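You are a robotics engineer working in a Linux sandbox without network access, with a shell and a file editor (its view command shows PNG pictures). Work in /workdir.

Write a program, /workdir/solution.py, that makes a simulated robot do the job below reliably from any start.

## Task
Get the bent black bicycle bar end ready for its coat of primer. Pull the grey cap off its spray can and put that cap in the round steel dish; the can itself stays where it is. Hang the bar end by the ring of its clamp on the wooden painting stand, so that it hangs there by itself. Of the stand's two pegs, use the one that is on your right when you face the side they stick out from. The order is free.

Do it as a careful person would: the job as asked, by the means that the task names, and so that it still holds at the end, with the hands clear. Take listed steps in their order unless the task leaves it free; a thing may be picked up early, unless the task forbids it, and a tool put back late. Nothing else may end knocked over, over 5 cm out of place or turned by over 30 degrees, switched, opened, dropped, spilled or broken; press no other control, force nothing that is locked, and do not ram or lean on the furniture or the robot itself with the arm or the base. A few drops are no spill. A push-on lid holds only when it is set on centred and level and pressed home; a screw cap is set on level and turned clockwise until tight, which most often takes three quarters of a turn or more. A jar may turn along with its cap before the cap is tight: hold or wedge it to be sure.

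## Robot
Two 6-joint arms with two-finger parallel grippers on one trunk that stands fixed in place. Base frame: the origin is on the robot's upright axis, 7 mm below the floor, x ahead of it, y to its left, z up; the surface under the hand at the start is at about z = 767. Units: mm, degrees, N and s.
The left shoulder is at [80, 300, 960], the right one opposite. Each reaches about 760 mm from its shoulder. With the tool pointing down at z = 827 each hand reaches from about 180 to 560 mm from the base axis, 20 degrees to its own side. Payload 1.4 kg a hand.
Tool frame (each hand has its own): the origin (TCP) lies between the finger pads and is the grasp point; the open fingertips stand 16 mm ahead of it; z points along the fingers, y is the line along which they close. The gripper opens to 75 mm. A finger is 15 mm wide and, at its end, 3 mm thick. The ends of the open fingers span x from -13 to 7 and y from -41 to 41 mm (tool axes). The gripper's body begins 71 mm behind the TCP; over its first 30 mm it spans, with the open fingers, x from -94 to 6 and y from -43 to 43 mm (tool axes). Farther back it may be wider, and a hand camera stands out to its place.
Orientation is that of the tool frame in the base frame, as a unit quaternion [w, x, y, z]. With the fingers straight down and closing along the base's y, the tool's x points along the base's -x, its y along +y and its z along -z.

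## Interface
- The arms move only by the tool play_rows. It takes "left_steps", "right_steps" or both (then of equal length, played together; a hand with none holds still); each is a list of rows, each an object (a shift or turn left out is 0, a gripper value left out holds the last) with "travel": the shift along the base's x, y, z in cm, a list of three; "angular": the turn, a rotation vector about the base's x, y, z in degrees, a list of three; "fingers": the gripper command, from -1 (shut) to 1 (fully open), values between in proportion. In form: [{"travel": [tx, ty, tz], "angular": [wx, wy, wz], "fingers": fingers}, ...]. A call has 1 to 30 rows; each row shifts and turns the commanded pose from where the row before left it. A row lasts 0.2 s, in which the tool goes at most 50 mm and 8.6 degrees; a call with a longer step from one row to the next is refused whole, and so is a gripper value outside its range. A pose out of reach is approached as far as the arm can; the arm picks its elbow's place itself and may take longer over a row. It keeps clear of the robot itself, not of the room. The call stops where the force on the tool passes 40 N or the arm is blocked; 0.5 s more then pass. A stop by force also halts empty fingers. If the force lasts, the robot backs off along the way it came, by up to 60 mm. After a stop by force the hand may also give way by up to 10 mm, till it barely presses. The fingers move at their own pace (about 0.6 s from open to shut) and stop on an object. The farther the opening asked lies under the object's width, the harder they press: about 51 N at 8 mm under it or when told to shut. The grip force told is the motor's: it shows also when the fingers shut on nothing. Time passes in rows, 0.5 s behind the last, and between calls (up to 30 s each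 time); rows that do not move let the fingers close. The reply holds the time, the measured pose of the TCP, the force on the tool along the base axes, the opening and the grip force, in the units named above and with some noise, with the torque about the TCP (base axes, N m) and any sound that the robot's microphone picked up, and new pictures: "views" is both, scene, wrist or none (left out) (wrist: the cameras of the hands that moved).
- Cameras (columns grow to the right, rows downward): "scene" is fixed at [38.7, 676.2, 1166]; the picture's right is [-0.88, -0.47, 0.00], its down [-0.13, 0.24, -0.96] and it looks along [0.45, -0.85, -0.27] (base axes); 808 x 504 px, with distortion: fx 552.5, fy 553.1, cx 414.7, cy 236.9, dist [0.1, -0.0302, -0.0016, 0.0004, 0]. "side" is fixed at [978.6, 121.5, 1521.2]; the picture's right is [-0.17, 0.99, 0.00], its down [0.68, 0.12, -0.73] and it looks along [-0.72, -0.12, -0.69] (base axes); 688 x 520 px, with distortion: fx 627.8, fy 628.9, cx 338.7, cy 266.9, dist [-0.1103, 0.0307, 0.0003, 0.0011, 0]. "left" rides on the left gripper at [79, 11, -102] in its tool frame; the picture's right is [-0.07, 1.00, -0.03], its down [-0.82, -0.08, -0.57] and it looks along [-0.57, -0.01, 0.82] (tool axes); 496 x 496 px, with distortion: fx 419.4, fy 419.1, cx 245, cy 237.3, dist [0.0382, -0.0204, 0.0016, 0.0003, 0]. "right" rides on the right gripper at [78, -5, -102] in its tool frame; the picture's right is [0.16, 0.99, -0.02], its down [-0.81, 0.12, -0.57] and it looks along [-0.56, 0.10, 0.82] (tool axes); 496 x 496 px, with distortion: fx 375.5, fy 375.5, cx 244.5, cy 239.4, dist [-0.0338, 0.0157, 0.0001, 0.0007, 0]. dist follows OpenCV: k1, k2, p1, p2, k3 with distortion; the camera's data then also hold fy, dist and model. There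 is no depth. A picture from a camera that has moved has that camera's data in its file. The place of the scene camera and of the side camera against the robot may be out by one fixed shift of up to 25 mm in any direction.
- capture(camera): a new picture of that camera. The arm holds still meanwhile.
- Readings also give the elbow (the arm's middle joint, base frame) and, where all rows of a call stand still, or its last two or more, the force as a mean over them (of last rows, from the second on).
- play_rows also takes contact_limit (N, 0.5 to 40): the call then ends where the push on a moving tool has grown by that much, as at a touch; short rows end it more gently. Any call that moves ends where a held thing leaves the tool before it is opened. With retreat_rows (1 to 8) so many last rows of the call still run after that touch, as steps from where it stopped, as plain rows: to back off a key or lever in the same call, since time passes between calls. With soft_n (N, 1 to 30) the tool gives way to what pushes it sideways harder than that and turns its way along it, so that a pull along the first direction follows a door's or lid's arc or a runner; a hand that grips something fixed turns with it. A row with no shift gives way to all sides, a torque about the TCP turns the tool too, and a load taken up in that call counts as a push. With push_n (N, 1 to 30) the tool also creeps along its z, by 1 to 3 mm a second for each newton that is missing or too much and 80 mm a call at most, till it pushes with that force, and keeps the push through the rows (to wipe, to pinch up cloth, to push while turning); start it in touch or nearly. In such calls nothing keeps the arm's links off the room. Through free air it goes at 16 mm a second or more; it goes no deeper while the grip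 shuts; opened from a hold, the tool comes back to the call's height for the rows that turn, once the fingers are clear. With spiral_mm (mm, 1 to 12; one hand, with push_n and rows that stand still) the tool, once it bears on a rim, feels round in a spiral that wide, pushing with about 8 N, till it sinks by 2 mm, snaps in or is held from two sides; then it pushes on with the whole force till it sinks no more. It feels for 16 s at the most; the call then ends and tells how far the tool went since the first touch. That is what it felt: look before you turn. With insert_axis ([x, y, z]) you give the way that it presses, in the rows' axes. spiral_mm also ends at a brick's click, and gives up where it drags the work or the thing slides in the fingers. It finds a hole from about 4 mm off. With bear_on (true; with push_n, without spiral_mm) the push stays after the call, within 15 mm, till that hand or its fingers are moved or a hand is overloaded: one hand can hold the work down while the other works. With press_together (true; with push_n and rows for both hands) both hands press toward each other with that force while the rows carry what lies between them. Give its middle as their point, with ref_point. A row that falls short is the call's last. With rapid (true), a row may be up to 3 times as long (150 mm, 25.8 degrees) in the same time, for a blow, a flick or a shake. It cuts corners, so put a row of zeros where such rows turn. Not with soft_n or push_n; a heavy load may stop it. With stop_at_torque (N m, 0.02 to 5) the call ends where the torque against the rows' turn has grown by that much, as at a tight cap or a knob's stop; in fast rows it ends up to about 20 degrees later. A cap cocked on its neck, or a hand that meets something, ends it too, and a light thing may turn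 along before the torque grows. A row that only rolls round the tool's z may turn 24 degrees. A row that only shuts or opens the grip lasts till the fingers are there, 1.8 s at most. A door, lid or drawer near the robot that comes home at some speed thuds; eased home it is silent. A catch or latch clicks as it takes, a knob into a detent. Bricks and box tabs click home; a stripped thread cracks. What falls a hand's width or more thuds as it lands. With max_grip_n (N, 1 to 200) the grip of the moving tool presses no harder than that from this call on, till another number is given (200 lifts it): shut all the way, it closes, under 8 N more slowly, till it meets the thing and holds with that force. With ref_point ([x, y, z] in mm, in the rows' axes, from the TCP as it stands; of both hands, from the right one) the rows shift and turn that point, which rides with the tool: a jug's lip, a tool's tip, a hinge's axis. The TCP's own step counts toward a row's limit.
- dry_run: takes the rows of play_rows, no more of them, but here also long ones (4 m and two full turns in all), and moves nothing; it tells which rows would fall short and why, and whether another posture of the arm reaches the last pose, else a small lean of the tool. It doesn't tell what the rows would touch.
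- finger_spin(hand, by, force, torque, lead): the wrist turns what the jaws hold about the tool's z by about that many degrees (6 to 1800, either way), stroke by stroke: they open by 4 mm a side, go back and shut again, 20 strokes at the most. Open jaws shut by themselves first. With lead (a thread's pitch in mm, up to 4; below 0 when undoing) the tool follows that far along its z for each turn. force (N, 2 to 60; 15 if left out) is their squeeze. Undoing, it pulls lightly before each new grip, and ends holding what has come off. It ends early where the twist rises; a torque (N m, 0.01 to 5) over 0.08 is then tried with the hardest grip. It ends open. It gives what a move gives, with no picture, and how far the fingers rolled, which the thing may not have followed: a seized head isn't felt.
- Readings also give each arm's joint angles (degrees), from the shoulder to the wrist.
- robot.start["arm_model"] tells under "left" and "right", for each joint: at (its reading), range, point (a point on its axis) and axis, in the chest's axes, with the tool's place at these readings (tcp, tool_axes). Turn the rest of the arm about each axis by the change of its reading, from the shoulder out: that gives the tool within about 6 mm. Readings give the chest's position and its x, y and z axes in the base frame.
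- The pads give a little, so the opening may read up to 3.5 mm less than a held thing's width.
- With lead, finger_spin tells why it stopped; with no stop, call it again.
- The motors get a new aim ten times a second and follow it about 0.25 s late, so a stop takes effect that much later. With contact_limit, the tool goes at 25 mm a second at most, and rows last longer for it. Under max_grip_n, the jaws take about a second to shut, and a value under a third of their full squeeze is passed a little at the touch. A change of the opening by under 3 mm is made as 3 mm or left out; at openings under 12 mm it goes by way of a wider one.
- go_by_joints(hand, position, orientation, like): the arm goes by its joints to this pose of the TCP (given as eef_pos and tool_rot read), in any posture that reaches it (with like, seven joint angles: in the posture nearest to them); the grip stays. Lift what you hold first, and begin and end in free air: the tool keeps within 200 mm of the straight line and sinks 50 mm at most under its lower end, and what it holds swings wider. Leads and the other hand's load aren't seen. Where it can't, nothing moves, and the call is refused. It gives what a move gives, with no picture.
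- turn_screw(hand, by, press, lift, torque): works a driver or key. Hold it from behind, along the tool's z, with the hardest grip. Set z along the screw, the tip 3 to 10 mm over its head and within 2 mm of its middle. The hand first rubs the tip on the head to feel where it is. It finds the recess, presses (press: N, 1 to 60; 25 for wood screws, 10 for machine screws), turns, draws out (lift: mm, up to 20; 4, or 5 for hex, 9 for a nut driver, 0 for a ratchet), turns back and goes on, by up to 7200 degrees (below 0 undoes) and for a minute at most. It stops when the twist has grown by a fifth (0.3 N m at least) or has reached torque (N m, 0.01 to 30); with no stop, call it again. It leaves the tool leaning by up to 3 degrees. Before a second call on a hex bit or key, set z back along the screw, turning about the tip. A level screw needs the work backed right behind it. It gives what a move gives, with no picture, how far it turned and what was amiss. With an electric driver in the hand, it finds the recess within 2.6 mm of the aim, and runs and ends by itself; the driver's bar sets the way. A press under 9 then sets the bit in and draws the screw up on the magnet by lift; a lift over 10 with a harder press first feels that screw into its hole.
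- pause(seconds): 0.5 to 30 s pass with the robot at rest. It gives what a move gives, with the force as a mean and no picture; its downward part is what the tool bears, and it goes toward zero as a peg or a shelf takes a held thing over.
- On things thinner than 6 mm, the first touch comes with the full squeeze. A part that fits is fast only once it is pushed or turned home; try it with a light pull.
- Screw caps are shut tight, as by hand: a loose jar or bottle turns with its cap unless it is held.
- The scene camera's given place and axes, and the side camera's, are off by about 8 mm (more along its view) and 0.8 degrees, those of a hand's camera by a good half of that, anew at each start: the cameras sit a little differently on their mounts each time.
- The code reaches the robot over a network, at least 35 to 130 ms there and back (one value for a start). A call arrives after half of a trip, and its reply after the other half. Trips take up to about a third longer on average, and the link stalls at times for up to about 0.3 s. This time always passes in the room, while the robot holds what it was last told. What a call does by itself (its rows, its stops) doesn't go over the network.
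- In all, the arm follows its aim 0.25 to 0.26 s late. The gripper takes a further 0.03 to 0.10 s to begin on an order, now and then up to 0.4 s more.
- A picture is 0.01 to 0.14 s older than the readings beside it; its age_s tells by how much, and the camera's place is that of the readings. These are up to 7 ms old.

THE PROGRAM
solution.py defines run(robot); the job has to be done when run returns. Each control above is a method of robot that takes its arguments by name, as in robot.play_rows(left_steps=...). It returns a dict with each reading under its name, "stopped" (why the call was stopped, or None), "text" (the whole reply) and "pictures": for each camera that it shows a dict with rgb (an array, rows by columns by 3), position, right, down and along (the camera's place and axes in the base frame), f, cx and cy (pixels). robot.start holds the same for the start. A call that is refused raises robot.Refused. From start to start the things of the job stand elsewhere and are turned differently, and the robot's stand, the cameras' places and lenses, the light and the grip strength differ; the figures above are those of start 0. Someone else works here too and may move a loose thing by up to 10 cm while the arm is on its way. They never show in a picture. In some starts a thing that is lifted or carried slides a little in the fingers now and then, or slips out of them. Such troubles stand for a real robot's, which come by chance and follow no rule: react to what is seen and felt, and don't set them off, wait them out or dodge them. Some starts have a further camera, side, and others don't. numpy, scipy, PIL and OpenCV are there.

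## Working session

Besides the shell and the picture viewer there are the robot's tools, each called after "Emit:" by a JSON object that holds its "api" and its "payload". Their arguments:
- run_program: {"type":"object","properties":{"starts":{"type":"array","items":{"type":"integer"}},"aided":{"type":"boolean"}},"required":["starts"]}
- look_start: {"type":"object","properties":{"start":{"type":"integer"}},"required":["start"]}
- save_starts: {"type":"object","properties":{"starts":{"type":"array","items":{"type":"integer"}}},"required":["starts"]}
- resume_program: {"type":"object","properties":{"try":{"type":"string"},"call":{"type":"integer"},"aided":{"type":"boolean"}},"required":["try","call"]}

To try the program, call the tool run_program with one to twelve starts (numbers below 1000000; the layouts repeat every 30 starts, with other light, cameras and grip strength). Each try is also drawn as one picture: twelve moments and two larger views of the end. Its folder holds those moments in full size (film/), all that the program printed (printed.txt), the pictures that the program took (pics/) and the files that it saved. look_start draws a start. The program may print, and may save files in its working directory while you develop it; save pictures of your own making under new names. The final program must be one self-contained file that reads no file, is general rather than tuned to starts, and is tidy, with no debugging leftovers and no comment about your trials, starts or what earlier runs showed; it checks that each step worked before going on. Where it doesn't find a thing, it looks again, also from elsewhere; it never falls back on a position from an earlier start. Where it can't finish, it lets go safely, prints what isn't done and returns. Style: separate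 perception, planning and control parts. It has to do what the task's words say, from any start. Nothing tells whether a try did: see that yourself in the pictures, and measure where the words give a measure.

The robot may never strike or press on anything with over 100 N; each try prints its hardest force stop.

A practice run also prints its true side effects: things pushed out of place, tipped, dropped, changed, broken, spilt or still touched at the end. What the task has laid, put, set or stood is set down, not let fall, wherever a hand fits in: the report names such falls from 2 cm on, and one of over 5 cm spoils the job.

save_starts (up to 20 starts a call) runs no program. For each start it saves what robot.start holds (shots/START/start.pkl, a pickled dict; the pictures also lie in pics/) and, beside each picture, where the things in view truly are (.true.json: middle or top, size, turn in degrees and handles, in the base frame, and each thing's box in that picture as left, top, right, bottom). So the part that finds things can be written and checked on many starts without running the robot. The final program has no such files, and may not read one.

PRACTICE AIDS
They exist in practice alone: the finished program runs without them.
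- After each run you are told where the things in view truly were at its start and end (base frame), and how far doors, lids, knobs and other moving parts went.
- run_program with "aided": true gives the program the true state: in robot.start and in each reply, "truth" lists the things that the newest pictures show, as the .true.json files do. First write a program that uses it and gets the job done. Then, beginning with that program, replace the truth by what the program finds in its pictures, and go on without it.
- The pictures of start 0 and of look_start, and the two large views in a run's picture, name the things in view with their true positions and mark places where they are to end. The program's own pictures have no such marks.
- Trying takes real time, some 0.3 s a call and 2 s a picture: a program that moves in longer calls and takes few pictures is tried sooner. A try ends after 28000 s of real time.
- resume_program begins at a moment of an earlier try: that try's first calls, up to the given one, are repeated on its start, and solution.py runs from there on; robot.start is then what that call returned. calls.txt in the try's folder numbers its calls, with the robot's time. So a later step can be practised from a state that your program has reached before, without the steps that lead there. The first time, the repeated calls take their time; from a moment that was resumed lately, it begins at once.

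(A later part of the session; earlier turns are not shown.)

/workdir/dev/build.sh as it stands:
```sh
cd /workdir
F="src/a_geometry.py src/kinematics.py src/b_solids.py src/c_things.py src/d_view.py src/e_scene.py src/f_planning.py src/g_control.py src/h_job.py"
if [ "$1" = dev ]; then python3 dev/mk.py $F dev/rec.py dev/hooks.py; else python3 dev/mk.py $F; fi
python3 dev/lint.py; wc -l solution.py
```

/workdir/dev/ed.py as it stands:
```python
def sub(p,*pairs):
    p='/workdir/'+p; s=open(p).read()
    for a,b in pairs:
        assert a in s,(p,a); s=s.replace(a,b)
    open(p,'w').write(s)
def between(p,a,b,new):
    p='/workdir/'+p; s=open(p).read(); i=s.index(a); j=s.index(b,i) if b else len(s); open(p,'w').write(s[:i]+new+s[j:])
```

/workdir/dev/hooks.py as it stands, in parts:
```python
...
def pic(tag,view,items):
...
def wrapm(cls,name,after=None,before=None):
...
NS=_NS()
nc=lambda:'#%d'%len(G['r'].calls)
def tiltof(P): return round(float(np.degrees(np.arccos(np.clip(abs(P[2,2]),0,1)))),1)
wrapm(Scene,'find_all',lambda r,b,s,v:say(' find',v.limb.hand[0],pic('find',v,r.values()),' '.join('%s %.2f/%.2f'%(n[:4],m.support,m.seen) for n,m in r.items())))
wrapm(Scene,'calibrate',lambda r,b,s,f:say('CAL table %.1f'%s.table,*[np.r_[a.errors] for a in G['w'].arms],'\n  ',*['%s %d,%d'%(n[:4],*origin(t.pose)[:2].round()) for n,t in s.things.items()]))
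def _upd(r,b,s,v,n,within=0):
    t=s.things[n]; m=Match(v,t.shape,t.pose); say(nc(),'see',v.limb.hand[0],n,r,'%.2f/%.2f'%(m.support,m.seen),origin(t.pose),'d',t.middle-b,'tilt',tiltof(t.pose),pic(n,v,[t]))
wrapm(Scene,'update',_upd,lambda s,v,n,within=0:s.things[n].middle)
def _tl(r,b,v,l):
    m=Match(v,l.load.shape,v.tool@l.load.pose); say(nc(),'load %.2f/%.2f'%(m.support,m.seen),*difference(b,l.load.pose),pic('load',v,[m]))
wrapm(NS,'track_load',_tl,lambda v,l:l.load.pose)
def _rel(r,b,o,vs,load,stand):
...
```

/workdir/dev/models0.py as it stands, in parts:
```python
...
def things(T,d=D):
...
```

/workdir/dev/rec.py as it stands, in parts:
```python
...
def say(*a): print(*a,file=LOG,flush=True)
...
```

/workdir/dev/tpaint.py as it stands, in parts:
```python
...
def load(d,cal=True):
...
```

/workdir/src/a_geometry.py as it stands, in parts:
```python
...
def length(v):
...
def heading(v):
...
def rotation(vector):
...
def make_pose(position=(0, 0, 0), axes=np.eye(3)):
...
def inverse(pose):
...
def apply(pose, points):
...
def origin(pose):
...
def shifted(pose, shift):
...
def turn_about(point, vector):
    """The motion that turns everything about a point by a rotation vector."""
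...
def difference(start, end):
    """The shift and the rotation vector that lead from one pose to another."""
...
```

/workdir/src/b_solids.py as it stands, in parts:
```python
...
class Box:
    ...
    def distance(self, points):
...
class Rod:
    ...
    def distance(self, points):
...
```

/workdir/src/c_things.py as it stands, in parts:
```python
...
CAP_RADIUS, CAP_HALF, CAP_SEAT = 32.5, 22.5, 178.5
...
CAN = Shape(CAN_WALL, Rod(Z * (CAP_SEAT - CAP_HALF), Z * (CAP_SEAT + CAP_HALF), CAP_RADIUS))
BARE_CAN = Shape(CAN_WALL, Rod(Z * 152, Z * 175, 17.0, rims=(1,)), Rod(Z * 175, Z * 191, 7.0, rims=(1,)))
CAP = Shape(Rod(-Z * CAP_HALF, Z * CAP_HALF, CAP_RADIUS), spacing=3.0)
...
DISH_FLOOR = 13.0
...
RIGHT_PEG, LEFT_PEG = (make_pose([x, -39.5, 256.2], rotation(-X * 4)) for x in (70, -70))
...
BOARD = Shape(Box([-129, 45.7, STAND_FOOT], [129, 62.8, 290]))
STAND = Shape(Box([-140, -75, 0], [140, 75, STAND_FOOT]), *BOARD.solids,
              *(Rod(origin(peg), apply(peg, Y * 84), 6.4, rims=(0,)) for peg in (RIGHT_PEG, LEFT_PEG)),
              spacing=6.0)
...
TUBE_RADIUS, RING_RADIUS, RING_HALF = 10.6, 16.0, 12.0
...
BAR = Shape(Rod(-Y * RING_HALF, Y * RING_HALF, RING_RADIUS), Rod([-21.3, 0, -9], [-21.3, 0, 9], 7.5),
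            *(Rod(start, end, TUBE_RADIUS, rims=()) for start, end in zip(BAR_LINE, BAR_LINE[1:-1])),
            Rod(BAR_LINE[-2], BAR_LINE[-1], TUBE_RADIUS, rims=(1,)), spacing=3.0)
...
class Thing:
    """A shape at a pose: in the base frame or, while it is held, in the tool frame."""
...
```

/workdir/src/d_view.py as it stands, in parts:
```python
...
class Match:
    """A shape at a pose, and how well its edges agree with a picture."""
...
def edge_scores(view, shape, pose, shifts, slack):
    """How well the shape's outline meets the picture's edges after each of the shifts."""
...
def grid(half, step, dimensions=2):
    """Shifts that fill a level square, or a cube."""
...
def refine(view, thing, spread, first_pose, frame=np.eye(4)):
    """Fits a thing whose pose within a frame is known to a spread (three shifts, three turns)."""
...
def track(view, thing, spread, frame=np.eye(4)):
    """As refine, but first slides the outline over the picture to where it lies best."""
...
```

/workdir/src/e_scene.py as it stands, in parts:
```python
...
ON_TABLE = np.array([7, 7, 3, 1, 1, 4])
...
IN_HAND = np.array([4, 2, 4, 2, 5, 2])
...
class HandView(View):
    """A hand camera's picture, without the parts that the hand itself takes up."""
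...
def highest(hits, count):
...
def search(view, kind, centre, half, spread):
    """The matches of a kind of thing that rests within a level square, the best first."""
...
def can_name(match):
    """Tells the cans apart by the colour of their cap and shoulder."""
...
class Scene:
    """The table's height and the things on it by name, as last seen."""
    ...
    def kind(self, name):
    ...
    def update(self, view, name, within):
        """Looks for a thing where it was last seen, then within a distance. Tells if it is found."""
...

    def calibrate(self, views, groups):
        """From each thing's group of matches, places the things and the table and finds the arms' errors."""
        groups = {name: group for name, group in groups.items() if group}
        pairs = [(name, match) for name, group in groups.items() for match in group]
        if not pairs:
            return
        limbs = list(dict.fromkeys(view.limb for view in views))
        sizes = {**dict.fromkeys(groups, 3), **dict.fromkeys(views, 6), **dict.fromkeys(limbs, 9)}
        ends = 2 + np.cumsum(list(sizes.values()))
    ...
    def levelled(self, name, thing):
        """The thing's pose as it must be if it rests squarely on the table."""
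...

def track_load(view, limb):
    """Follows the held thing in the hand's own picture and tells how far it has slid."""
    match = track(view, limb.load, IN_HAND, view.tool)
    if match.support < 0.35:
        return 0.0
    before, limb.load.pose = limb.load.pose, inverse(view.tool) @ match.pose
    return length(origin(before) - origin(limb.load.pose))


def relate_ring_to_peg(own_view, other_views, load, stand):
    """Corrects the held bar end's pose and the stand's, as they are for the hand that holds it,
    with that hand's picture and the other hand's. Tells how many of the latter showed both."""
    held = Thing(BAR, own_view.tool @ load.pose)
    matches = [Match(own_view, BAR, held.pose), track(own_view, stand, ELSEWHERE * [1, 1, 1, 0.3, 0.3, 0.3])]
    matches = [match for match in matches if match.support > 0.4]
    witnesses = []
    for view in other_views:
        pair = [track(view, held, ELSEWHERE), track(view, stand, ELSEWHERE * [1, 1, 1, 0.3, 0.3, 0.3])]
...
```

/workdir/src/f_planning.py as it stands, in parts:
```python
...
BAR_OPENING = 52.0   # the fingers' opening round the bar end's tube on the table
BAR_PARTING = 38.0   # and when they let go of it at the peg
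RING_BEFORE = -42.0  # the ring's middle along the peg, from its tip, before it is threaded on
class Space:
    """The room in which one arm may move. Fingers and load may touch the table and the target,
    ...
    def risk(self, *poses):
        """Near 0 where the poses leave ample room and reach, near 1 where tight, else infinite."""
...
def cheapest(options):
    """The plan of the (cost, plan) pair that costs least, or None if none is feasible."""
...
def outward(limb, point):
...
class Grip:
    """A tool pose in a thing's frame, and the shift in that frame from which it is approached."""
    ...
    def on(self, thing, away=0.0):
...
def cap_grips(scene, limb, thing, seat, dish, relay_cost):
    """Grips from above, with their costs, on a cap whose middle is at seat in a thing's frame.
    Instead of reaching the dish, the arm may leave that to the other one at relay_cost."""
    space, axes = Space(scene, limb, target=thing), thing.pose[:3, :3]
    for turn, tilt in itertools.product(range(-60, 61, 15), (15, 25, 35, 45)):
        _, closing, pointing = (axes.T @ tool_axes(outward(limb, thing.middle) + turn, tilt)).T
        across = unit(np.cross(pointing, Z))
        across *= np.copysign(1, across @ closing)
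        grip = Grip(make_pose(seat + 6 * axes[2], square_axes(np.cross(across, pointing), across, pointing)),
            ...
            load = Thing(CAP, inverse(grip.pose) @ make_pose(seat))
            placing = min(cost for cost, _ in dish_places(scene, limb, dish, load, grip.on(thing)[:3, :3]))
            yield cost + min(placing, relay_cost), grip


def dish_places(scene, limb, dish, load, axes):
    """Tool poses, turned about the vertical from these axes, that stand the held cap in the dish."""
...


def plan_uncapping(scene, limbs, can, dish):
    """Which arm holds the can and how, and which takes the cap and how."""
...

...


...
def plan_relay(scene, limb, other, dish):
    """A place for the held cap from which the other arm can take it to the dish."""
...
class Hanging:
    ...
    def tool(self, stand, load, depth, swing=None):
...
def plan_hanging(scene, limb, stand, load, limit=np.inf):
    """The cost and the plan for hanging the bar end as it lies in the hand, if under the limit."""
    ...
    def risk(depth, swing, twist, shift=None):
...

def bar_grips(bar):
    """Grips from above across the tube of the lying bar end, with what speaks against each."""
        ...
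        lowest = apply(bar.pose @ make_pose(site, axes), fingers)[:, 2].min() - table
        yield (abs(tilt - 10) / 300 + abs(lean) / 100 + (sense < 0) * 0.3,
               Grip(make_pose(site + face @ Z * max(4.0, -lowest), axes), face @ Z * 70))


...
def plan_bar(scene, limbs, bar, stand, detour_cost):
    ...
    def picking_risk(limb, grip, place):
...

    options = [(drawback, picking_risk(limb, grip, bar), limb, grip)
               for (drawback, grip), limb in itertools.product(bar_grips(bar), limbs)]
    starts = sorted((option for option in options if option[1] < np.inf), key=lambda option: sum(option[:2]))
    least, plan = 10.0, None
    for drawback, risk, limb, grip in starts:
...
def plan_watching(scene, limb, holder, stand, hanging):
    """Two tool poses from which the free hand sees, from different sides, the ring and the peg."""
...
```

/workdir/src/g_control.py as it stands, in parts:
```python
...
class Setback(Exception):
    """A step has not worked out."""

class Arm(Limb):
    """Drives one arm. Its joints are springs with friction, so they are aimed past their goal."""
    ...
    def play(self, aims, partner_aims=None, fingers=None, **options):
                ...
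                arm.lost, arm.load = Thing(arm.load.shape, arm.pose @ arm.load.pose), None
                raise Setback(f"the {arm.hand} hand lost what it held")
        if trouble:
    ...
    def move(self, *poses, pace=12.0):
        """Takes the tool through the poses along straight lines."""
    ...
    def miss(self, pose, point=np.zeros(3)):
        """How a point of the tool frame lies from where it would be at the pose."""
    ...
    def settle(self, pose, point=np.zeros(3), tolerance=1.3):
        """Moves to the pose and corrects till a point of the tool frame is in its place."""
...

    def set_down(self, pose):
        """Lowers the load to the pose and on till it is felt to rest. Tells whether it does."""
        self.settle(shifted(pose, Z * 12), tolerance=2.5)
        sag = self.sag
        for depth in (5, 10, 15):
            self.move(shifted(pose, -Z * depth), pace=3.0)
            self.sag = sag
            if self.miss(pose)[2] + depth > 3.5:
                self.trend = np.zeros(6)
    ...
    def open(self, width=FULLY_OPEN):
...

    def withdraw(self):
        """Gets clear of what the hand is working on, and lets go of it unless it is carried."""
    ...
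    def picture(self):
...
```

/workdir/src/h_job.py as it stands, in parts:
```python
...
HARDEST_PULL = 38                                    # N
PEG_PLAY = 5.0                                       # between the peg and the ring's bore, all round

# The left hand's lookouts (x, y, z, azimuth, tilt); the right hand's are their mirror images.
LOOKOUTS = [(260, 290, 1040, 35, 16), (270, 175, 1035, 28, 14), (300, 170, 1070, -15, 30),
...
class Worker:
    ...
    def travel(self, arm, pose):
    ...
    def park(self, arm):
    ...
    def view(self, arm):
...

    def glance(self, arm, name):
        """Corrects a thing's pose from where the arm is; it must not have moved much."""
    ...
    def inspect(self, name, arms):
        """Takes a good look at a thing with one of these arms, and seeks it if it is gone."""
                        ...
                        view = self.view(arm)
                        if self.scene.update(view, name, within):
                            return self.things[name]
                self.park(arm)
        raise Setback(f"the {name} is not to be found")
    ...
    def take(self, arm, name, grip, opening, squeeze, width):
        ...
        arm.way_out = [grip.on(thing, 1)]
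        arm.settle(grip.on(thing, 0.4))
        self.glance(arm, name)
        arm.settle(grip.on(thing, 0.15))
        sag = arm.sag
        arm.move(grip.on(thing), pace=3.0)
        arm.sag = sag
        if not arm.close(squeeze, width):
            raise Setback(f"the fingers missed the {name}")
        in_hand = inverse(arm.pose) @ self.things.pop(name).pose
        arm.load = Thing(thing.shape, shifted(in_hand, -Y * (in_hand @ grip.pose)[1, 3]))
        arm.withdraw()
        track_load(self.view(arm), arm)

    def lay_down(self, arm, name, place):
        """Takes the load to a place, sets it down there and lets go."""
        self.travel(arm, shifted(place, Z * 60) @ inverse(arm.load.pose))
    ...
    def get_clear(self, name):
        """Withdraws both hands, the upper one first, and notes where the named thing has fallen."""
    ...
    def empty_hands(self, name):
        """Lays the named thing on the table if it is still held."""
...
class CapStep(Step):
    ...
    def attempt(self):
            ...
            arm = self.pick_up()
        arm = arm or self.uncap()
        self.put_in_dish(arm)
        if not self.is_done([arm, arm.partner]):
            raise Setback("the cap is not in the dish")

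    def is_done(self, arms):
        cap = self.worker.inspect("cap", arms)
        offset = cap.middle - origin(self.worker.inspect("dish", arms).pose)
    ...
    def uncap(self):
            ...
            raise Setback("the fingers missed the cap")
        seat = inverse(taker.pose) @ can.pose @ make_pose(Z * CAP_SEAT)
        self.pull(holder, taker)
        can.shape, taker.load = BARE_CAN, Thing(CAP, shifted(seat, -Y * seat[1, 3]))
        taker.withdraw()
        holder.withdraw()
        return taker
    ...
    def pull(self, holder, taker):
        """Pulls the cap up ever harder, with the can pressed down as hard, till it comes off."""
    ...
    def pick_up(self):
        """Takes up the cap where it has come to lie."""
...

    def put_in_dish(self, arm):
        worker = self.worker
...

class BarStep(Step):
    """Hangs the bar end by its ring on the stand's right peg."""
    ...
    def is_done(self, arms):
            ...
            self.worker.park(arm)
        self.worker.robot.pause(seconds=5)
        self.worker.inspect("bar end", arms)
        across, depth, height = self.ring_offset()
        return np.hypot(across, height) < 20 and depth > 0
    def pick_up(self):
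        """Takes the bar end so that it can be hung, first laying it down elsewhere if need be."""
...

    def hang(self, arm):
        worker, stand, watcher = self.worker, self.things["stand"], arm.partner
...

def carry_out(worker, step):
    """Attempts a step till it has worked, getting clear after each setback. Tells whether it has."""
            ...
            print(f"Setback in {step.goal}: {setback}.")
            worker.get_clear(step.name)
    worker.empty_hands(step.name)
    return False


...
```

View /tmp/s.png

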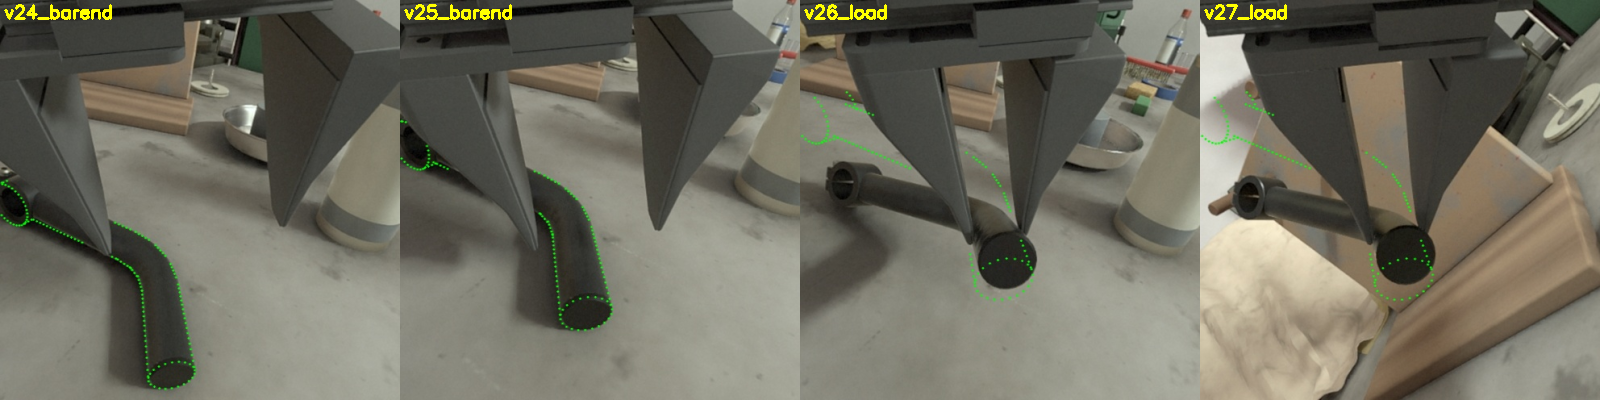

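```bash
cd /workdir/dev && python3 - <<'E'
from ed import *
between('src/e_scene.py','def track_load','def relate_ring','''def slid_matches(view, load):
    """Matches of a held thing that may have slid and turned a good way between the fingers."""
    rod = min(load.shape.solids, key=lambda rod: rod.distance(origin(inverse(load.pose @ rod.pose))))
    axis, middle = (load.pose @ rod.pose)[:3, 2:].T
    pivot, shifts = middle - axis * (axis @ middle), grid(20, 2)[:, [0, 2, 1]] @ view.tool[:3, :3].T
    hits = []
    for pitch, roll in itertools.product(range(-48, 49, 4), range(-36, 37, 6)):
        pose = view.tool @ turn_about(pivot, Y * pitch) @ turn_about(pivot, axis * roll) @ load.pose
        scores = edge_scores(view, load.shape, pose, shifts, 7)
        hits.append((scores.max(), shifted(pose, shifts[scores.argmax()])))
    return [refine(view, Thing(load.shape, inverse(view.tool) @ pose), IN_HAND, pose, view.tool)
            for _, pose in highest(hits, 6)]


def track_load(view, load):
    """Follows the held thing in the hand's own picture. Tells whether it is made out."""
    match = track(view, load, IN_HAND, view.tool)
    if match.support < 0.65:
        match = max([match, *slid_matches(view, load)], key=lambda match: match.merit)
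    if match.support > 0.45:
        load.pose = inverse(view.tool) @ match.pose
    return match.support > 0.45


''')
sub('src/f_planning.py',('BAR_PARTING = 38.0   # and when they let go of it at the peg','BAR_PARTING = 36.0   # and just before they shut on it, or when they let go of it'),
('''        yield (abs(tilt - 10) / 300 + abs(lean) / 100 + (sense < 0) * 0.3,
               Grip(make_pose(site + face @ Z * max(4.0, -lowest), axes), face @ Z * 70))''',
'''        raised = site + rotation(ringward * lean) @ face @ Z * max(4.0, -lowest)
        yield abs(tilt - 10) / 300 + abs(lean) / 100 + (sense < 0) * 0.3, Grip(make_pose(raised, axes), face @ Z * 70)'''))
sub('dev/hooks.py',('''def _tl(r,b,v,l):
    m=Match(v,l.load.shape,v.tool@l.load.pose); say(nc(),'load %.2f/%.2f'%(m.support,m.seen),*difference(b,l.load.pose),pic('load',v,[m]))
wrapm(NS,'track_load',_tl,lambda v,l:l.load.pose)''','''def _tl(r,b,v,l):
    m=Match(v,l.shape,v.tool@l.pose); say(nc(),'load %.2f/%.2f'%(m.support,m.seen),*difference(b,l.pose),pic('load',v,[m]))
wrapm(NS,'track_load',_tl,lambda v,l:l.pose)'''))
between('dev/hooks.py',"wrapm(Scene,'find_all'","def _upd",'''wrapm(Scene,'elect',lambda r,b,s,vs,n,c:say(' elect',n,len(r),'%.2f'%sum(m.seen*(m.support-.45) for m in r)))
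def _sv(r,b,s,vs):
    say(*[' find '+v.limb.hand[0]+' '+pic('find',v,s.things.values()) for v in vs[-10:]])
    say('CAL table %.1f'%s.table,*[np.r_[a.errors] for a in G['w'].arms],'\\n  ',*['%s %d,%d'%(n[:4],*origin(t.pose)[:2].round()) for n,t in s.things.items()])
wrapm(Scene,'survey',_sv)
wrapm(NS,'plan_relay',lambda r,b,*a:say('WARN relay',r and r.middle))
''')
E
cat > ttl.py <<'E'
from tpaint import *
sys.path.insert(0,'.'); from tsurvey import draw
d='../runs/016_start123'; sc,views=load(d); L=views[0].limb; st,calls=pickle.load(open(d+'/calls.pkl','rb'))
g=[g for _,g in bar_grips(sc.things['bar']) if g.pose[0,3]>130 and abs(np.degrees(np.arcsin(g.pose[2,1]))+16)<1 and abs(np.degrees(np.arcsin(-g.pose[2,0]))-13.4)<1][0]
ld=Thing(BAR,inverse(g.pose))
for i in (109,111,122,136,147):
    k=i-1
    while calls[k][0]!='capture' or calls[k][1]['camera']!='left': k-=1
    v=HandView(calls[k][2]['pictures']['left'],L,L.at,20.8); b=ld.pose; t=time.time(); r=track_load(v,ld); m=Match(v,BAR,v.tool@ld.pose)
    print(i,r,round(m.support,2),*difference(b,ld.pose),apply(ld.pose,[140,-41.2,0]),round(time.time()-t,1))
E
python3 ttl.py; python3 sm.py 016 | grep -o "H [-0-9 ]*"
```

```text
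109 True 0.81 [16.1 -0.6 57.4] [-1.8 26.8  0.8] [ 6.1  0.1 15.6] 1.2
111 True 0.78 [ 4.6 -0.7 11. ] [0.5 5.1 0.1] [ 5.9 -0.  16.9] 1.2
122 True 0.75 [ 1.3 -0.3  1.2] [0.  1.  0.2] [ 6.4  0.  16.3] 0.1
136 True 0.8 [0.4 0.  1.9] [ 0.   0.6 -0.1] [ 6. -0. 17.] 0.1
147 True 0.77 [ 5.3 -1.4  7.1] [-0.7  5.2  1.3] [ 7.1 -0.1 16.6] 1.2
H 30 20 8 45 
H 80 30 0 45 
H 20 10 0 45 
H 70 30 0 60 
H 60 20 0 60 
H 80 40 0 60 
H 10 10 0 45 
H 10 10 8 45 
H 50 10 0 60 
```

```bash
cd /workdir/dev && python3 - <<'E'
from ed import *
sub('src/e_scene.py',
('''def slid_matches(view, load):
    """Matches of a held thing that may have slid and turned a good way between the fingers."""
    rod = min(load.shape.solids, key=lambda rod: rod.distance(origin(inverse(load.pose @ rod.pose))))
    axis, middle = (load.pose @ rod.pose)[:3, 2:].T
    pivot, shifts = middle - axis * (axis @ middle), grid(20, 2)[:, [0, 2, 1]] @ view.tool[:3, :3].T
    hits = []
''','''def gripped_axis(load):
    """The point nearest to the fingertips on the axis of a held thing, and that axis."""
    tips = Z * 8
    rod = min(load.shape.solids, key=lambda rod: rod.distance(apply(inverse(load.pose @ rod.pose), tips)))
    axis, middle = (load.pose @ rod.pose)[:3, 2:].T
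    return middle + axis * (axis @ (tips - middle)), axis


def slid_matches(view, load):
    """Matches of a held thing that may have slid and turned a good way between the fingers."""
    pivot, axis = gripped_axis(load)
    shifts, hits = grid(20, 2)[:, [0, 2, 1]] @ view.tool[:3, :3].T, []
'''),
('''    def calibrate(self, views, groups):''','''    def refresh(self, view):
        """Follows up the tall things that the picture should show where they were, but does not."""
        for name, thing in self.things.items():
            if thing.shape in (CAN, STAND) and Match(view, thing.shape, thing.pose).seen > 0.5 \\
                    and track(view, thing, ON_TABLE).support < 0.4:
                found = search(view, self.kind(name), np.r_[thing.middle[:2], self.table], 150, ON_TABLE)
                thing.pose = next((match.pose for match in found if match.support > 0.65
                                   and (match.shape is STAND or can_name(match) == name)), thing.pose)

    def calibrate(self, views, groups):'''))
between('src/f_planning.py','def dish_places','def plan_uncapping','''def dish_places(scene, limb, dish, load, tool):
    """Tool poses, with their costs, that put the cap in the dish much as it lies with the tool at this pose."""
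    space = Space(scene, limb, target=dish, load=load)
    resting = scene.levelled("cap", Thing(CAP, tool @ load.pose))
    middle = apply(dish.pose, Z * (DISH_FLOOR + resting[2, 3] - scene.table))
    axes = (resting @ inverse(load.pose))[:3, :3]
    for turn in range(-90, 91, 15):
        turned = rotation(Z * (outward(limb, middle) + turn + 90 - heading(axes[:, 1]))) @ axes
        pose = make_pose(middle - turned @ origin(load.pose), turned)
        yield space.risk(shifted(pose, Z * 110), pose) + abs(turn) / 500, pose


''')
sub('src/f_planning.py',('dish, load, grip.on(thing)[:3, :3]))','dish, load, grip.on(thing)))'),
('''def bar_grips(bar):''','''def bar_grips(bar, leans, tilts):'''),
('''itertools.product(
            (1, -1), (0, -16, 16), sites, (14, 28, 0, 40, -12, -25)):''','''itertools.product((1, -1), leans, sites, tilts):'''),
('''    options = [(drawback, picking_risk(limb, grip, bar), limb, grip)
               for (drawback, grip), limb in itertools.product(bar_grips(bar), limbs)]
    starts = sorted((option for option in options if option[1] < np.inf), key=lambda option: sum(option[:2]))
''','''    def rated(leans, tilts):
        return [(drawback, picking_risk(limb, grip, bar), limb, grip)
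                for (drawback, grip), limb in itertools.product(bar_grips(bar, leans, tilts), limbs)]

    def feasible(options):
        return sorted((option for option in options if option[1] < np.inf), key=lambda option: sum(option[:2]))

    options = rated((0, -16, 16), (14, 28, 0, 40, -12, -25))
    starts = feasible(options) or feasible(rated((0, -14, 14, -28, 28), (0, 15, 30, 45, 60)))
'''))
sub('src/g_control.py',
('''        """Lowers the load to the pose and on till it is felt to rest. Tells whether it does."""
        self.settle(shifted(pose, Z * 12), tolerance=2.5)
        sag = self.sag
        for depth in (5, 10, 15):
            self.move(shifted(pose, -Z * depth), pace=3.0)
            self.sag = sag
''','''        """Lowers the hand to the pose and on till it, or its load, is felt to rest. Tells whether it does."""
        for depth in (5, 10, 15):
            self.nudge(shifted(pose, -Z * depth))
'''),
('''    def set_down(self, pose):''','''    def nudge(self, pose):
        """Moves slowly to a pose at which the hand may touch something, and so learns no sag from it."""
        sag = self.sag
        self.move(pose, pace=3.0)
        self.sag = sag

    def set_down(self, pose):'''),
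('''                raise Setback(f"the {arm.hand} hand lost''','''                arm.way_out = arm.way_out and [arm.pose @ make_pose(-Z * 45)]
                raise Setback(f"the {arm.hand} hand lost'''))
sub('src/h_job.py',
('''    def glance(self, arm, name):''','''    def follow_load(self, arm):
        """Sees how the load lies in the hand, and gives that view."""
        view = self.view(arm)
        if not track_load(view, arm.load):
            raise LoadAmiss(f"what the {arm.hand} hand holds does not show")
        return view

    def glance(self, arm, name):'''),
('''                        if self.scene.update(view, name, within):
''','''                        if self.scene.update(view, name, within):
                            self.scene.refresh(view)
'''),
('''        sag = arm.sag
        arm.move(grip.on(thing), pace=3.0)
        arm.sag = sag
''','''        arm.nudge(grip.on(thing))
        if thing.shape is BAR:
            arm.open(BAR_PARTING)
            arm.set_down(grip.on(thing))
'''),
('''        arm.settle(grip.on(thing, 0.4))
''','''        arm.settle(grip.on(thing, 0.4), tolerance=2.0)
'''),
('''        arm.settle(grip.on(thing, 0.15))
''','''        arm.settle(grip.on(thing, 0.15), tolerance=2.0)
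'''),
('''        in_hand = inverse(arm.pose) @ self.things.pop(name).pose
        arm.load = Thing(thing.shape, shifted(in_hand, -Y * (in_hand @ grip.pose)[1, 3]))
        arm.withdraw()
        track_load(self.view(arm), arm)
''','''        arm.take_up(self.things.pop(name))
        arm.withdraw()
        self.follow_load(arm)
'''),
('''        track_load(self.view(arm), arm)
        arm.way_out = [shifted(place, Z * 65) @ inverse(arm.load.pose)]
        if not arm.set_down(place @ inverse(arm.load.pose)):
''','''        track_load(self.view(arm), arm.load)
        pose = place @ inverse(arm.load.pose)
        arm.way_out = [shifted(pose, Z * 65)]
        arm.settle(shifted(pose, Z * 12), tolerance=2.5)
        if not arm.set_down(pose):
'''),
('''        seat = inverse(taker.pose) @ can.pose @ make_pose(Z * CAP_SEAT)
        self.pull(holder, taker)
        can.shape, taker.load = BARE_CAN, Thing(CAP, shifted(seat, -Y * seat[1, 3]))
''','''        seat = inverse(taker.pose) @ can.pose @ make_pose(Z * CAP_SEAT)
        self.pull(holder, taker)
        can.shape = BARE_CAN
        taker.take_up(Thing(CAP, taker.pose @ seat))
'''),
('''        arm = arm or self.uncap()
        self.put_in_dish(arm)
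''','''        arm = arm or self.uncap()
        self.worker.park(arm.partner)
        self.worker.follow_load(arm)
        if self.dish_pose(arm) is None:
            arm = self.hand_over(arm)
        self.put_in_dish(arm)
'''),
('''            worker.get_clear(step.name)
    worker.empty''','''            worker.get_clear(step.name)
            if isinstance(setback, LoadAmiss):
                worker.empty_hands(step.name)
    worker.empty'''))
between('src/h_job.py','    def put_in_dish','class BarStep','''    def hand_over(self, arm):
        """Passes the cap to the other hand by way of the table."""
        place = plan_relay(self.scene, arm, arm.partner, self.things["dish"])
        if not place:
            raise Setback("the dish is out of reach")
        self.worker.lay_down(arm, "cap", place.pose)
        self.worker.park(arm)
        self.worker.inspect("cap", [arm.partner, arm])
        return self.pick_up()

    def put_in_dish(self, arm):
        def target():
            pose = self.dish_pose(arm)
            if pose is None:
                raise Setback(f"the dish is out of the {arm.hand} arm's reach")
            return pose

        worker = self.worker
        for height in (110, 60):
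            worker.travel(arm, shifted(target(), Z * height))
            if not self.scene.update(worker.follow_load(arm), "dish", within=130):
                worker.inspect("dish", [arm.partner])
                worker.park(arm.partner)
        worker.lay_down(arm, "cap", target() @ arm.load.pose)

    def dish_pose(self, arm):
        return cheapest(dish_places(self.scene, arm, self.things["dish"], arm.load, arm.pose))


''')
between('src/h_job.py','    def hang(self, arm)','def carry_out','''    def plan(self, arm):
        if gripped_axis(arm.load)[0][2] > SHALLOWEST_GRIP:
            raise LoadAmiss("the bar end has slid to the fingertips")
        hanging = plan_hanging(self.scene, arm, self.things["stand"], arm.load)[1]
        if not hanging:
            raise LoadAmiss("the bar end cannot be hung as it lies in the hand")
        return hanging

    def hang(self, arm):
        worker, stand = self.worker, self.things["stand"]
        worker.park(arm.partner)
        arm.partner.open()
        for _ in range(3):
            hanging, ring = self.plan(arm), origin(arm.load.pose)
            worker.travel(arm, hanging.tool(stand, arm.load, RING_BEFORE))
            worker.follow_load(arm)
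            if length(origin(arm.load.pose) - ring) < 8:
                break
        posts = plan_watching(self.scene, arm.partner, arm, stand, hanging)
        if not posts:
            raise LoadAmiss("the free hand cannot get a view of the peg")
        self.line_up(arm, hanging, posts)
        self.thread(arm, hanging, posts)
        self.let_go(arm, hanging)

    def line_up(self, arm, hanging, posts):
        """Brings the ring just before the peg's tip, till it is seen to lie round the peg's axis."""
        def go(depth):
            arm.settle(hanging.tool(self.things["stand"], arm.load, depth), origin(arm.load.pose))

        go(RING_BEFORE)
        self.measure(arm, posts)
        go(RING_BEFORE + 8)
        for allowed in (2.5, 3.0, 3.5, 4.0):
            go(-RING_HALF - 8)
            if self.measure(arm, posts)[0] < allowed:
                return
        raise Setback("the ring does not come in line with the peg")

    def thread(self, arm, hanging, posts):
        """Slides the ring along the peg, watching that it goes freely."""
        stand = self.things["stand"]
        for depths in ([-RING_HALF, -2], [RING_HALF + 4, hanging.depth]):
            arm.way_out = [hanging.tool(stand, arm.load, RING_BEFORE)]
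            for depth in depths:
                pose = hanging.tool(stand, arm.load, depth)
                arm.move(pose, pace=4.0)
                if length(arm.miss(pose, origin(arm.load.pose))) > 8:
                    raise Setback("the ring does not slide along the peg")
            aside, reached = self.measure(arm, posts)
            if aside > PEG_PLAY + 5 or reached < depths[-1] - 8:
                raise Setback("the ring has missed the peg")

    def let_go(self, arm, hanging):
        """Turns the bar end towards the plumb, lowers its ring onto the peg and leaves it there."""
        def tool(swing):
            return hanging.tool(self.things["stand"], arm.load, hanging.depth, swing)

        for swing in np.arange(hanging.threading - 10, hanging.parting - 1, -10):
            arm.way_out.insert(0, tool(swing + 10))
            arm.move(tool(swing), pace=8.0)
        arm.nudge(shifted(tool(hanging.parting), -Z * PEG_PLAY))
        self.things["bar end"] = Thing(BAR, arm.pose @ arm.load.pose)
        arm.load, arm.way_out = None, [arm.pose @ make_pose(hanging.leaving)]
        arm.withdraw()

    def measure(self, arm, posts):
        """Looks from the other hand's posts how far the ring is from the peg's axis, and how far along it."""
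        worker, stand, watcher, views = self.worker, self.things["stand"], arm.partner, []
        for post in sorted(posts, key=lambda post: length(watcher.miss(post))):
            if length(watcher.miss(post)) > 15:
                worker.travel(watcher, post)
            views.append(worker.view(watcher))
        if not relate_ring_to_peg(worker.follow_load(arm), views, arm.load, stand):
            raise Setback("ring and peg do not show")
        ring = apply(inverse(stand.pose @ RIGHT_PEG) @ arm.pose, origin(arm.load.pose))
        return length(ring[[0, 2]]), ring[1]


''')
sub('src/h_job.py',('''        self.worker.robot.pause(seconds=5)
''','''        self.worker.robot.pause(seconds=5)
        self.worker.inspect("stand", arms)
'''),('''all round
''','''all round
SHALLOWEST_GRIP = 14.0                               # the held tube's axis, along the fingers from the TCP
'''))
sub('src/g_control.py',('''class Arm(Limb):''','''class LoadAmiss(Setback):
    """A held thing has to be laid down and taken anew."""


class Arm(Limb):'''),
('''    def withdraw(self):''','''    def take_up(self, thing):
        """Notes that the hand holds a thing, which the fingers have centred between them."""
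        load = Thing(thing.shape, inverse(self.pose) @ thing.pose)
        self.load = Thing(thing.shape, shifted(load.pose, -Y * gripped_axis(load)[0][1]))

    def withdraw(self):'''))
sub('dev/hooks.py',("*difference(b,l.pose),pic(","*difference(b,l.pose),'z%.1f'%gripped_axis(l)[0][2],pic("))
E
cd .. && sh dev/build.sh dev
```

```text
2117 solution.py
```

Emit:
{"api": "run_program", "payload": {"starts": [121,122,123,125,126,128]}}

```text
start 121: the program ran to its end; ended at 499 s after 175 calls; force stops 0; side effects: none; picture: runs/017_start121/film.png
truly, at the start (base frame, mm): grey primer spray can middle [461.0, -39.0, 840.0], turned -65.0 degrees; grey primer can cap middle [461.0, -39.0, 931.0], turned -65.0 degrees; steel parts dish middle [586.0, -158.0, 774.0], turned -36.0 degrees; right bar end middle [386.0, 188.0, 766.0], turned -135.0 degrees; right dowel top [698.0, 54.0, 1012.0], turned -116.0 degrees; gloss blue spray can middle [345.0, 335.0, 840.0], turned -50.0 degrees; gloss blue can cap middle [345.0, 335.0, 931.0], turned -50.0 degrees; pinch bolt middle [470.0, 232.0, 773.0], turned -135.0 degrees; gloss red spray can middle [254.0, 415.0, 840.0], turned -105.0 degrees; gloss red can cap middle [254.0, 415.0, 931.0], turned -105.0 degrees; blue rag middle [568.0, 377.0, 753.0], its own corners [[462.0, 371.0, 753.0], [573.0, 272.0, 753.0], [672.0, 383.0, 753.0], [562.0, 482.0, 753.0]], 100% lying open; painting stand middle [729.0, 117.0, 897.0], turned -116.0 degrees; polishing mop middle [754.0, -124.0, 775.0], turned -15.0 degrees; bar of polishing compound middle [804.0, -393.0, 765.0], turned -41.0 degrees; hex key middle [772.0, -478.0, 755.0], turned -46.0 degrees
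truly, at the end (base frame, mm): grey primer spray can middle [461.0, -39.0, 840.0], turned -65.0 degrees; grey primer can cap middle [594.0, -159.0, 790.0], turned -128.0 degrees; steel parts dish middle [586.0, -158.0, 774.0], turned -36.0 degrees; right bar end middle [673.0, 69.0, 933.0], turned 125.0 degrees; right dowel top [698.0, 54.0, 1012.0], turned -116.0 degrees; gloss red can cap middle [254.0, 415.0, 931.0], turned -105.0 degrees; gloss blue can cap middle [345.0, 335.0, 931.0], turned -50.0 degrees; gloss red spray can middle [254.0, 415.0, 840.0], turned -105.0 degrees; gloss blue spray can middle [345.0, 335.0, 840.0], turned -50.0 degrees; grey primer spray nozzle middle [461.0, -39.0, 937.0], slid to -0.0 (shut 0.0, open 3.0); blue rag middle [568.0, 377.0, 753.0], its own corners [[462.0, 371.0, 753.0], [573.0, 272.0, 753.0], [672.0, 383.0, 753.0], [562.0, 482.0, 753.0]], 100% lying open
truly, parts that move: grey primer spray nozzle slides from 0 (shut) to 3 (open) mm: -0 at the start, -0 to -0 on the way, -0 at the end
The job is done.

start 122: the program ran to its end; ended at 485 s after 174 calls; force stops 0; side effects: none; picture: runs/017_start122/film.png
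truly, at the start (base frame, mm): grey primer spray can middle [489.0, -18.0, 839.0], turned -6.0 degrees; grey primer can cap middle [489.0, -18.0, 931.0], turned -6.0 degrees; steel parts dish middle [379.0, -242.0, 772.0], turned -54.0 degrees; right bar end middle [498.0, 202.0, 766.0], turned 176.0 degrees; right dowel top [647.0, -101.0, 1012.0], turned -159.0 degrees; polishing mop middle [508.0, -318.0, 775.0], turned -46.0 degrees; gloss blue spray can middle [583.0, 343.0, 839.0], turned -124.0 degrees; gloss blue can cap middle [583.0, 343.0, 931.0], turned -124.0 degrees; bar of polishing compound middle [361.0, -487.0, 764.0], turned -92.0 degrees; pinch bolt middle [586.0, 168.0, 773.0], turned 176.0 degrees; hex key middle [292.0, -487.0, 754.0], turned -96.0 degrees; gloss red spray can middle [596.0, 468.0, 839.0], turned -125.0 degrees; gloss red can cap middle [596.0, 468.0, 931.0], turned -125.0 degrees; sanding block middle [407.0, -620.0, 767.0], turned -58.0 degrees; painting stand middle [712.0, -76.0, 897.0], turned -159.0 degrees; blue rag middle [780.0, 207.0, 753.0], its own corners [[704.0, 281.0, 753.0], [706.0, 132.0, 753.0], [855.0, 134.0, 753.0], [854.0, 282.0, 753.0]], 100% lying open
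truly, at the end (base frame, mm): grey primer spray can middle [490.0, -18.0, 839.0], turned -6.0 degrees; grey primer can cap middle [385.0, -241.0, 788.0], turned -31.0 degrees; steel parts dish middle [379.0, -242.0, 772.0], turned -54.0 degrees; right bar end middle [643.0, -88.0, 932.0], turned 69.0 degrees; right dowel top [647.0, -101.0, 1012.0], turned -159.0 degrees; gloss blue can cap middle [583.0, 343.0, 931.0], turned -124.0 degrees; bar of polishing compound middle [361.0, -487.0, 764.0], turned -92.0 degrees; hex key middle [292.0, -487.0, 754.0], turned -96.0 degrees; gloss red can cap middle [596.0, 468.0, 931.0], turned -125.0 degrees; gloss blue spray can middle [583.0, 343.0, 839.0], turned -124.0 degrees; polishing mop middle [508.0, -318.0, 775.0], turned -46.0 degrees; gloss red spray can middle [596.0, 468.0, 839.0], turned -125.0 degrees; sanding block middle [407.0, -620.0, 767.0], turned -58.0 degrees; grey primer spray nozzle middle [490.0, -18.0, 937.0], slid to -0.0 (shut 0.0, open 3.0); pinch bolt middle [651.0, -118.0, 1021.0], turned 69.0 degrees
truly, parts that move: table vice screw turns from -634 (shut) to 2336 (open) degrees: 0 at the start, 0 to 0 on the way, 0 at the end; grey primer spray nozzle slides from 0 (shut) to 3 (open) mm: -0 at the start, -0 to -0 on the way, -0 at the end
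The job is done.

start 123: the program ran to its end; ended at 409 s after 151 calls; force stops 0; side effects: none; picture: runs/017_start123/film.png
truly, at the start (base frame, mm): grey primer spray can middle [361.0, 70.0, 846.0], turned -7.0 degrees; grey primer can cap middle [361.0, 70.0, 937.0], turned -7.0 degrees; steel parts dish middle [462.0, -73.0, 778.0], turned -90.0 degrees; right bar end middle [536.0, 245.0, 773.0], turned 178.0 degrees; right dowel top [666.0, -78.0, 1019.0], turned -161.0 degrees; bar of polishing compound middle [383.0, -446.0, 771.0], turned -93.0 degrees; hex key middle [310.0, -470.0, 761.0], turned -116.0 degrees; gloss blue spray can middle [629.0, 358.0, 846.0], turned -38.0 degrees; gloss blue can cap middle [629.0, 358.0, 937.0], turned -38.0 degrees; pinch bolt middle [624.0, 213.0, 779.0], turned 178.0 degrees; polishing mop middle [642.0, -305.0, 781.0], turned -152.0 degrees; gloss red spray can middle [639.0, 475.0, 846.0], turned -132.0 degrees; gloss red can cap middle [639.0, 475.0, 937.0], turned -132.0 degrees; sanding block middle [388.0, -598.0, 773.0], turned -97.0 degrees; painting stand middle [732.0, -56.0, 903.0], turned -161.0 degrees; blue rag middle [814.0, 221.0, 759.0], its own corners [[740.0, 297.0, 759.0], [738.0, 148.0, 759.0], [887.0, 146.0, 759.0], [889.0, 294.0, 759.0]], 100% lying open
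truly, at the end (base frame, mm): grey primer spray can middle [361.0, 70.0, 846.0], turned -7.0 degrees; grey primer can cap middle [461.0, -71.0, 794.0], turned -75.0 degrees; steel parts dish middle [462.0, -73.0, 778.0], turned -90.0 degrees; right bar end middle [661.0, -57.0, 939.0], turned 79.0 degrees; right dowel top [666.0, -78.0, 1019.0], turned -161.0 degrees; bar of polishing compound middle [383.0, -446.0, 771.0], turned -93.0 degrees; hex key middle [310.0, -470.0, 761.0], turned -116.0 degrees; grey primer spray nozzle middle [361.0, 70.0, 943.0], slid to -0.0 (shut 0.0, open 3.0); gloss blue can cap middle [629.0, 358.0, 937.0], turned -38.0 degrees; sanding block middle [388.0, -598.0, 773.0], turned -97.0 degrees; gloss red can cap middle [639.0, 475.0, 937.0], turned -132.0 degrees; gloss blue spray can middle [629.0, 358.0, 846.0], turned -38.0 degrees; gloss red spray can middle [639.0, 475.0, 846.0], turned -132.0 degrees
truly, parts that move: table vice screw turns from -634 (shut) to 2336 (open) degrees: 0 at the start, 0 to 0 on the way, 0 at the end; grey primer spray nozzle slides from 0 (shut) to 3 (open) mm: -0 at the start, -0 to -0 on the way, -0 at the end; drill table slides from 0 (shut) to 200 (open) mm: -0 at the start, -0 to -0 on the way, -0 at the end
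The job is done.

start 125: the program ran to its end; ended at 417 s after 146 calls; force stops 0; side effects: none; picture: runs/017_start125/film.png
truly, at the start (base frame, mm): grey primer spray can middle [444.0, 136.0, 840.0], turned -24.0 degrees; grey primer can cap middle [444.0, 136.0, 932.0], turned -24.0 degrees; steel parts dish middle [313.0, -183.0, 775.0], turned 127.0 degrees; right bar end middle [451.0, 271.0, 767.0], turned -174.0 degrees; right dowel top [611.0, -2.0, 1013.0], turned -154.0 degrees; bar of polishing compound middle [408.0, -418.0, 765.0], turned -89.0 degrees; hex key middle [337.0, -380.0, 755.0], turned -134.0 degrees; gloss blue spray can middle [520.0, 414.0, 840.0], turned -78.0 degrees; gloss blue can cap middle [520.0, 414.0, 932.0], turned -78.0 degrees; pinch bolt middle [543.0, 253.0, 774.0], turned -174.0 degrees; polishing mop middle [613.0, -217.0, 776.0], turned -138.0 degrees; gloss red spray can middle [525.0, 541.0, 840.0], turned -84.0 degrees; gloss red can cap middle [525.0, 541.0, 932.0], turned -84.0 degrees; sanding block middle [360.0, -595.0, 768.0], turned -75.0 degrees; blue rag middle [722.0, 311.0, 754.0], its own corners [[637.0, 376.0, 754.0], [657.0, 228.0, 754.0], [805.0, 248.0, 754.0], [786.0, 394.0, 754.0]], 100% lying open; painting stand middle [674.0, 29.0, 898.0], turned -154.0 degrees
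truly, at the end (base frame, mm): grey primer spray can middle [444.0, 136.0, 840.0], turned -26.0 degrees; grey primer can cap middle [312.0, -182.0, 790.0], turned -3.0 degrees; steel parts dish middle [313.0, -183.0, 775.0], turned 127.0 degrees; right bar end middle [612.0, -1.0, 932.0], turned 74.0 degrees; right dowel top [611.0, -2.0, 1013.0], turned -154.0 degrees; gloss blue can cap middle [520.0, 414.0, 932.0], turned -78.0 degrees; hex key middle [337.0, -380.0, 755.0], turned -134.0 degrees; grey primer spray nozzle middle [444.0, 136.0, 938.0], slid to -0.0 (shut 0.0, open 3.0); gloss red can cap middle [525.0, 541.0, 932.0], turned -84.0 degrees; bar of polishing compound middle [408.0, -418.0, 765.0], turned -89.0 degrees; gloss blue spray can middle [520.0, 414.0, 840.0], turned -78.0 degrees; gloss red spray can middle [525.0, 541.0, 840.0], turned -84.0 degrees; sanding block middle [360.0, -595.0, 768.0], turned -75.0 degrees
truly, parts that move: table vice screw turns from -634 (shut) to 2336 (open) degrees: 0 at the start, 0 to 0 on the way, 0 at the end; table vice jaw slides from -7 (shut) to 26 (open) mm: 0 at the start, 0 to 0 on the way, 0 at the end; grey primer spray nozzle slides from 0 (shut) to 3 (open) mm: -0 at the start, -0 to -0 on the way, -0 at the end
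The job is done.

start 126: the program ran to its end; ended at 485 s after 178 calls; force stops 0; side effects: none; picture: runs/017_start126/film.png
truly, at the start (base frame, mm): grey primer spray can middle [459.0, -89.0, 838.0], turned 139.0 degrees; grey primer can cap middle [459.0, -89.0, 929.0], turned 139.0 degrees; steel parts dish middle [409.0, -343.0, 772.0], turned -47.0 degrees; right bar end middle [481.0, 180.0, 764.0], turned -178.0 degrees; right dowel top [647.0, -105.0, 1010.0], turned -159.0 degrees; gloss blue can cap middle [539.0, 327.0, 929.0], turned -144.0 degrees; gloss blue spray can middle [539.0, 327.0, 838.0], turned -144.0 degrees; gloss red can cap middle [537.0, 439.0, 929.0], turned -77.0 degrees; gloss red spray can middle [537.0, 439.0, 838.0], turned -77.0 degrees; polishing mop middle [568.0, -344.0, 773.0], turned -58.0 degrees; pinch bolt middle [571.0, 155.0, 771.0], turned -178.0 degrees; bar of polishing compound middle [445.0, -524.0, 763.0], turned -81.0 degrees; hex key middle [375.0, -572.0, 753.0], turned 95.0 degrees; painting stand middle [712.0, -80.0, 895.0], turned -159.0 degrees; blue rag middle [752.0, 221.0, 751.0], its own corners [[666.0, 283.0, 751.0], [689.0, 136.0, 751.0], [837.0, 159.0, 751.0], [814.0, 305.0, 751.0]], 100% lying open; sanding block middle [427.0, -706.0, 765.0], turned -114.0 degrees
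truly, at the end (base frame, mm): grey primer spray can middle [458.0, -88.0, 838.0], turned 139.0 degrees; grey primer can cap middle [408.0, -344.0, 787.0], turned 103.0 degrees; steel parts dish middle [409.0, -343.0, 772.0], turned -47.0 degrees; right bar end middle [642.0, -87.0, 930.0], turned 70.0 degrees; right dowel top [647.0, -105.0, 1010.0], turned -159.0 degrees; gloss blue can cap middle [539.0, 327.0, 929.0], turned -144.0 degrees; gloss red can cap middle [537.0, 439.0, 929.0], turned -77.0 degrees; gloss blue spray can middle [539.0, 327.0, 838.0], turned -144.0 degrees; gloss red spray can middle [537.0, 439.0, 838.0], turned -77.0 degrees; grey primer spray nozzle middle [458.0, -88.0, 935.0], slid to -0.0 (shut 0.0, open 3.0); hex key middle [375.0, -572.0, 753.0], turned 95.0 degrees; bar of polishing compound middle [445.0, -524.0, 763.0], turned -81.0 degrees; polishing mop middle [568.0, -344.0, 773.0], turned -58.0 degrees; pinch bolt middle [647.0, -116.0, 1020.0], turned 70.0 degrees
truly, parts that move: grey primer spray nozzle slides from 0 (shut) to 3 (open) mm: -0 at the start, -0 to -0 on the way, -0 at the end; table vice screw turns from -634 (shut) to 2336 (open) degrees: 0 at the start, 0 to 0 on the way, 0 at the end
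The job is done.

start 128: the program ran to its end; ended at 399 s after 147 calls; force stops 0; side effects: none; picture: runs/017_start128/film.png
truly, at the start (base frame, mm): grey primer spray can middle [398.0, 203.0, 857.0], turned -171.0 degrees; grey primer can cap middle [398.0, 203.0, 949.0], turned -171.0 degrees; steel parts dish middle [451.0, -131.0, 791.0], turned -172.0 degrees; right bar end middle [486.0, 324.0, 784.0], turned 177.0 degrees; right dowel top [646.0, 35.0, 1030.0], turned -153.0 degrees; pinch bolt middle [574.0, 291.0, 791.0], turned 177.0 degrees; bar of polishing compound middle [445.0, -392.0, 782.0], turned -88.0 degrees; hex key middle [348.0, -363.0, 772.0], turned -68.0 degrees; gloss blue spray can middle [550.0, 468.0, 857.0], turned -49.0 degrees; gloss blue can cap middle [550.0, 468.0, 949.0], turned -49.0 degrees; polishing mop middle [588.0, -276.0, 793.0], turned -128.0 degrees; sanding block middle [498.0, -531.0, 785.0], turned -60.0 degrees; blue rag middle [753.0, 348.0, 771.0], its own corners [[667.0, 411.0, 771.0], [690.0, 263.0, 771.0], [837.0, 286.0, 771.0], [816.0, 432.0, 771.0]], 100% lying open; gloss red spray can middle [551.0, 585.0, 857.0], turned -121.0 degrees; gloss red can cap middle [551.0, 585.0, 949.0], turned -121.0 degrees; painting stand middle [708.0, 68.0, 915.0], turned -153.0 degrees
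truly, at the end (base frame, mm): grey primer spray can middle [398.0, 204.0, 857.0], turned -171.0 degrees; grey primer can cap middle [456.0, -139.0, 806.0], turned -149.0 degrees; steel parts dish middle [451.0, -131.0, 791.0], turned -172.0 degrees; right bar end middle [638.0, 55.0, 950.0], turned 71.0 degrees; right dowel top [646.0, 35.0, 1030.0], turned -153.0 degrees; grey primer spray nozzle middle [398.0, 204.0, 955.0], slid to -0.0 (shut 0.0, open 3.0); hex key middle [348.0, -363.0, 772.0], turned -68.0 degrees; gloss blue can cap middle [550.0, 468.0, 949.0], turned -49.0 degrees; bar of polishing compound middle [445.0, -392.0, 782.0], turned -88.0 degrees; gloss blue spray can middle [550.0, 468.0, 857.0], turned -49.0 degrees; gloss red can cap middle [551.0, 585.0, 949.0], turned -121.0 degrees; sanding block middle [498.0, -531.0, 785.0], turned -60.0 degrees; gloss red spray can middle [551.0, 585.0, 857.0], turned -121.0 degrees; polishing mop middle [588.0, -276.0, 793.0], turned -128.0 degrees
truly, parts that move: table vice screw turns from -634 (shut) to 2336 (open) degrees: 0 at the start, 0 to 0 on the way, 0 at the end; table vice jaw slides from -7 (shut) to 26 (open) mm: 0 at the start, 0 to 0 on the way, 0 at the end; grey primer spray nozzle slides from 0 (shut) to 3 (open) mm: -0 at the start, -0 to -0 on the way, -0 at the end
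The job is done.
```

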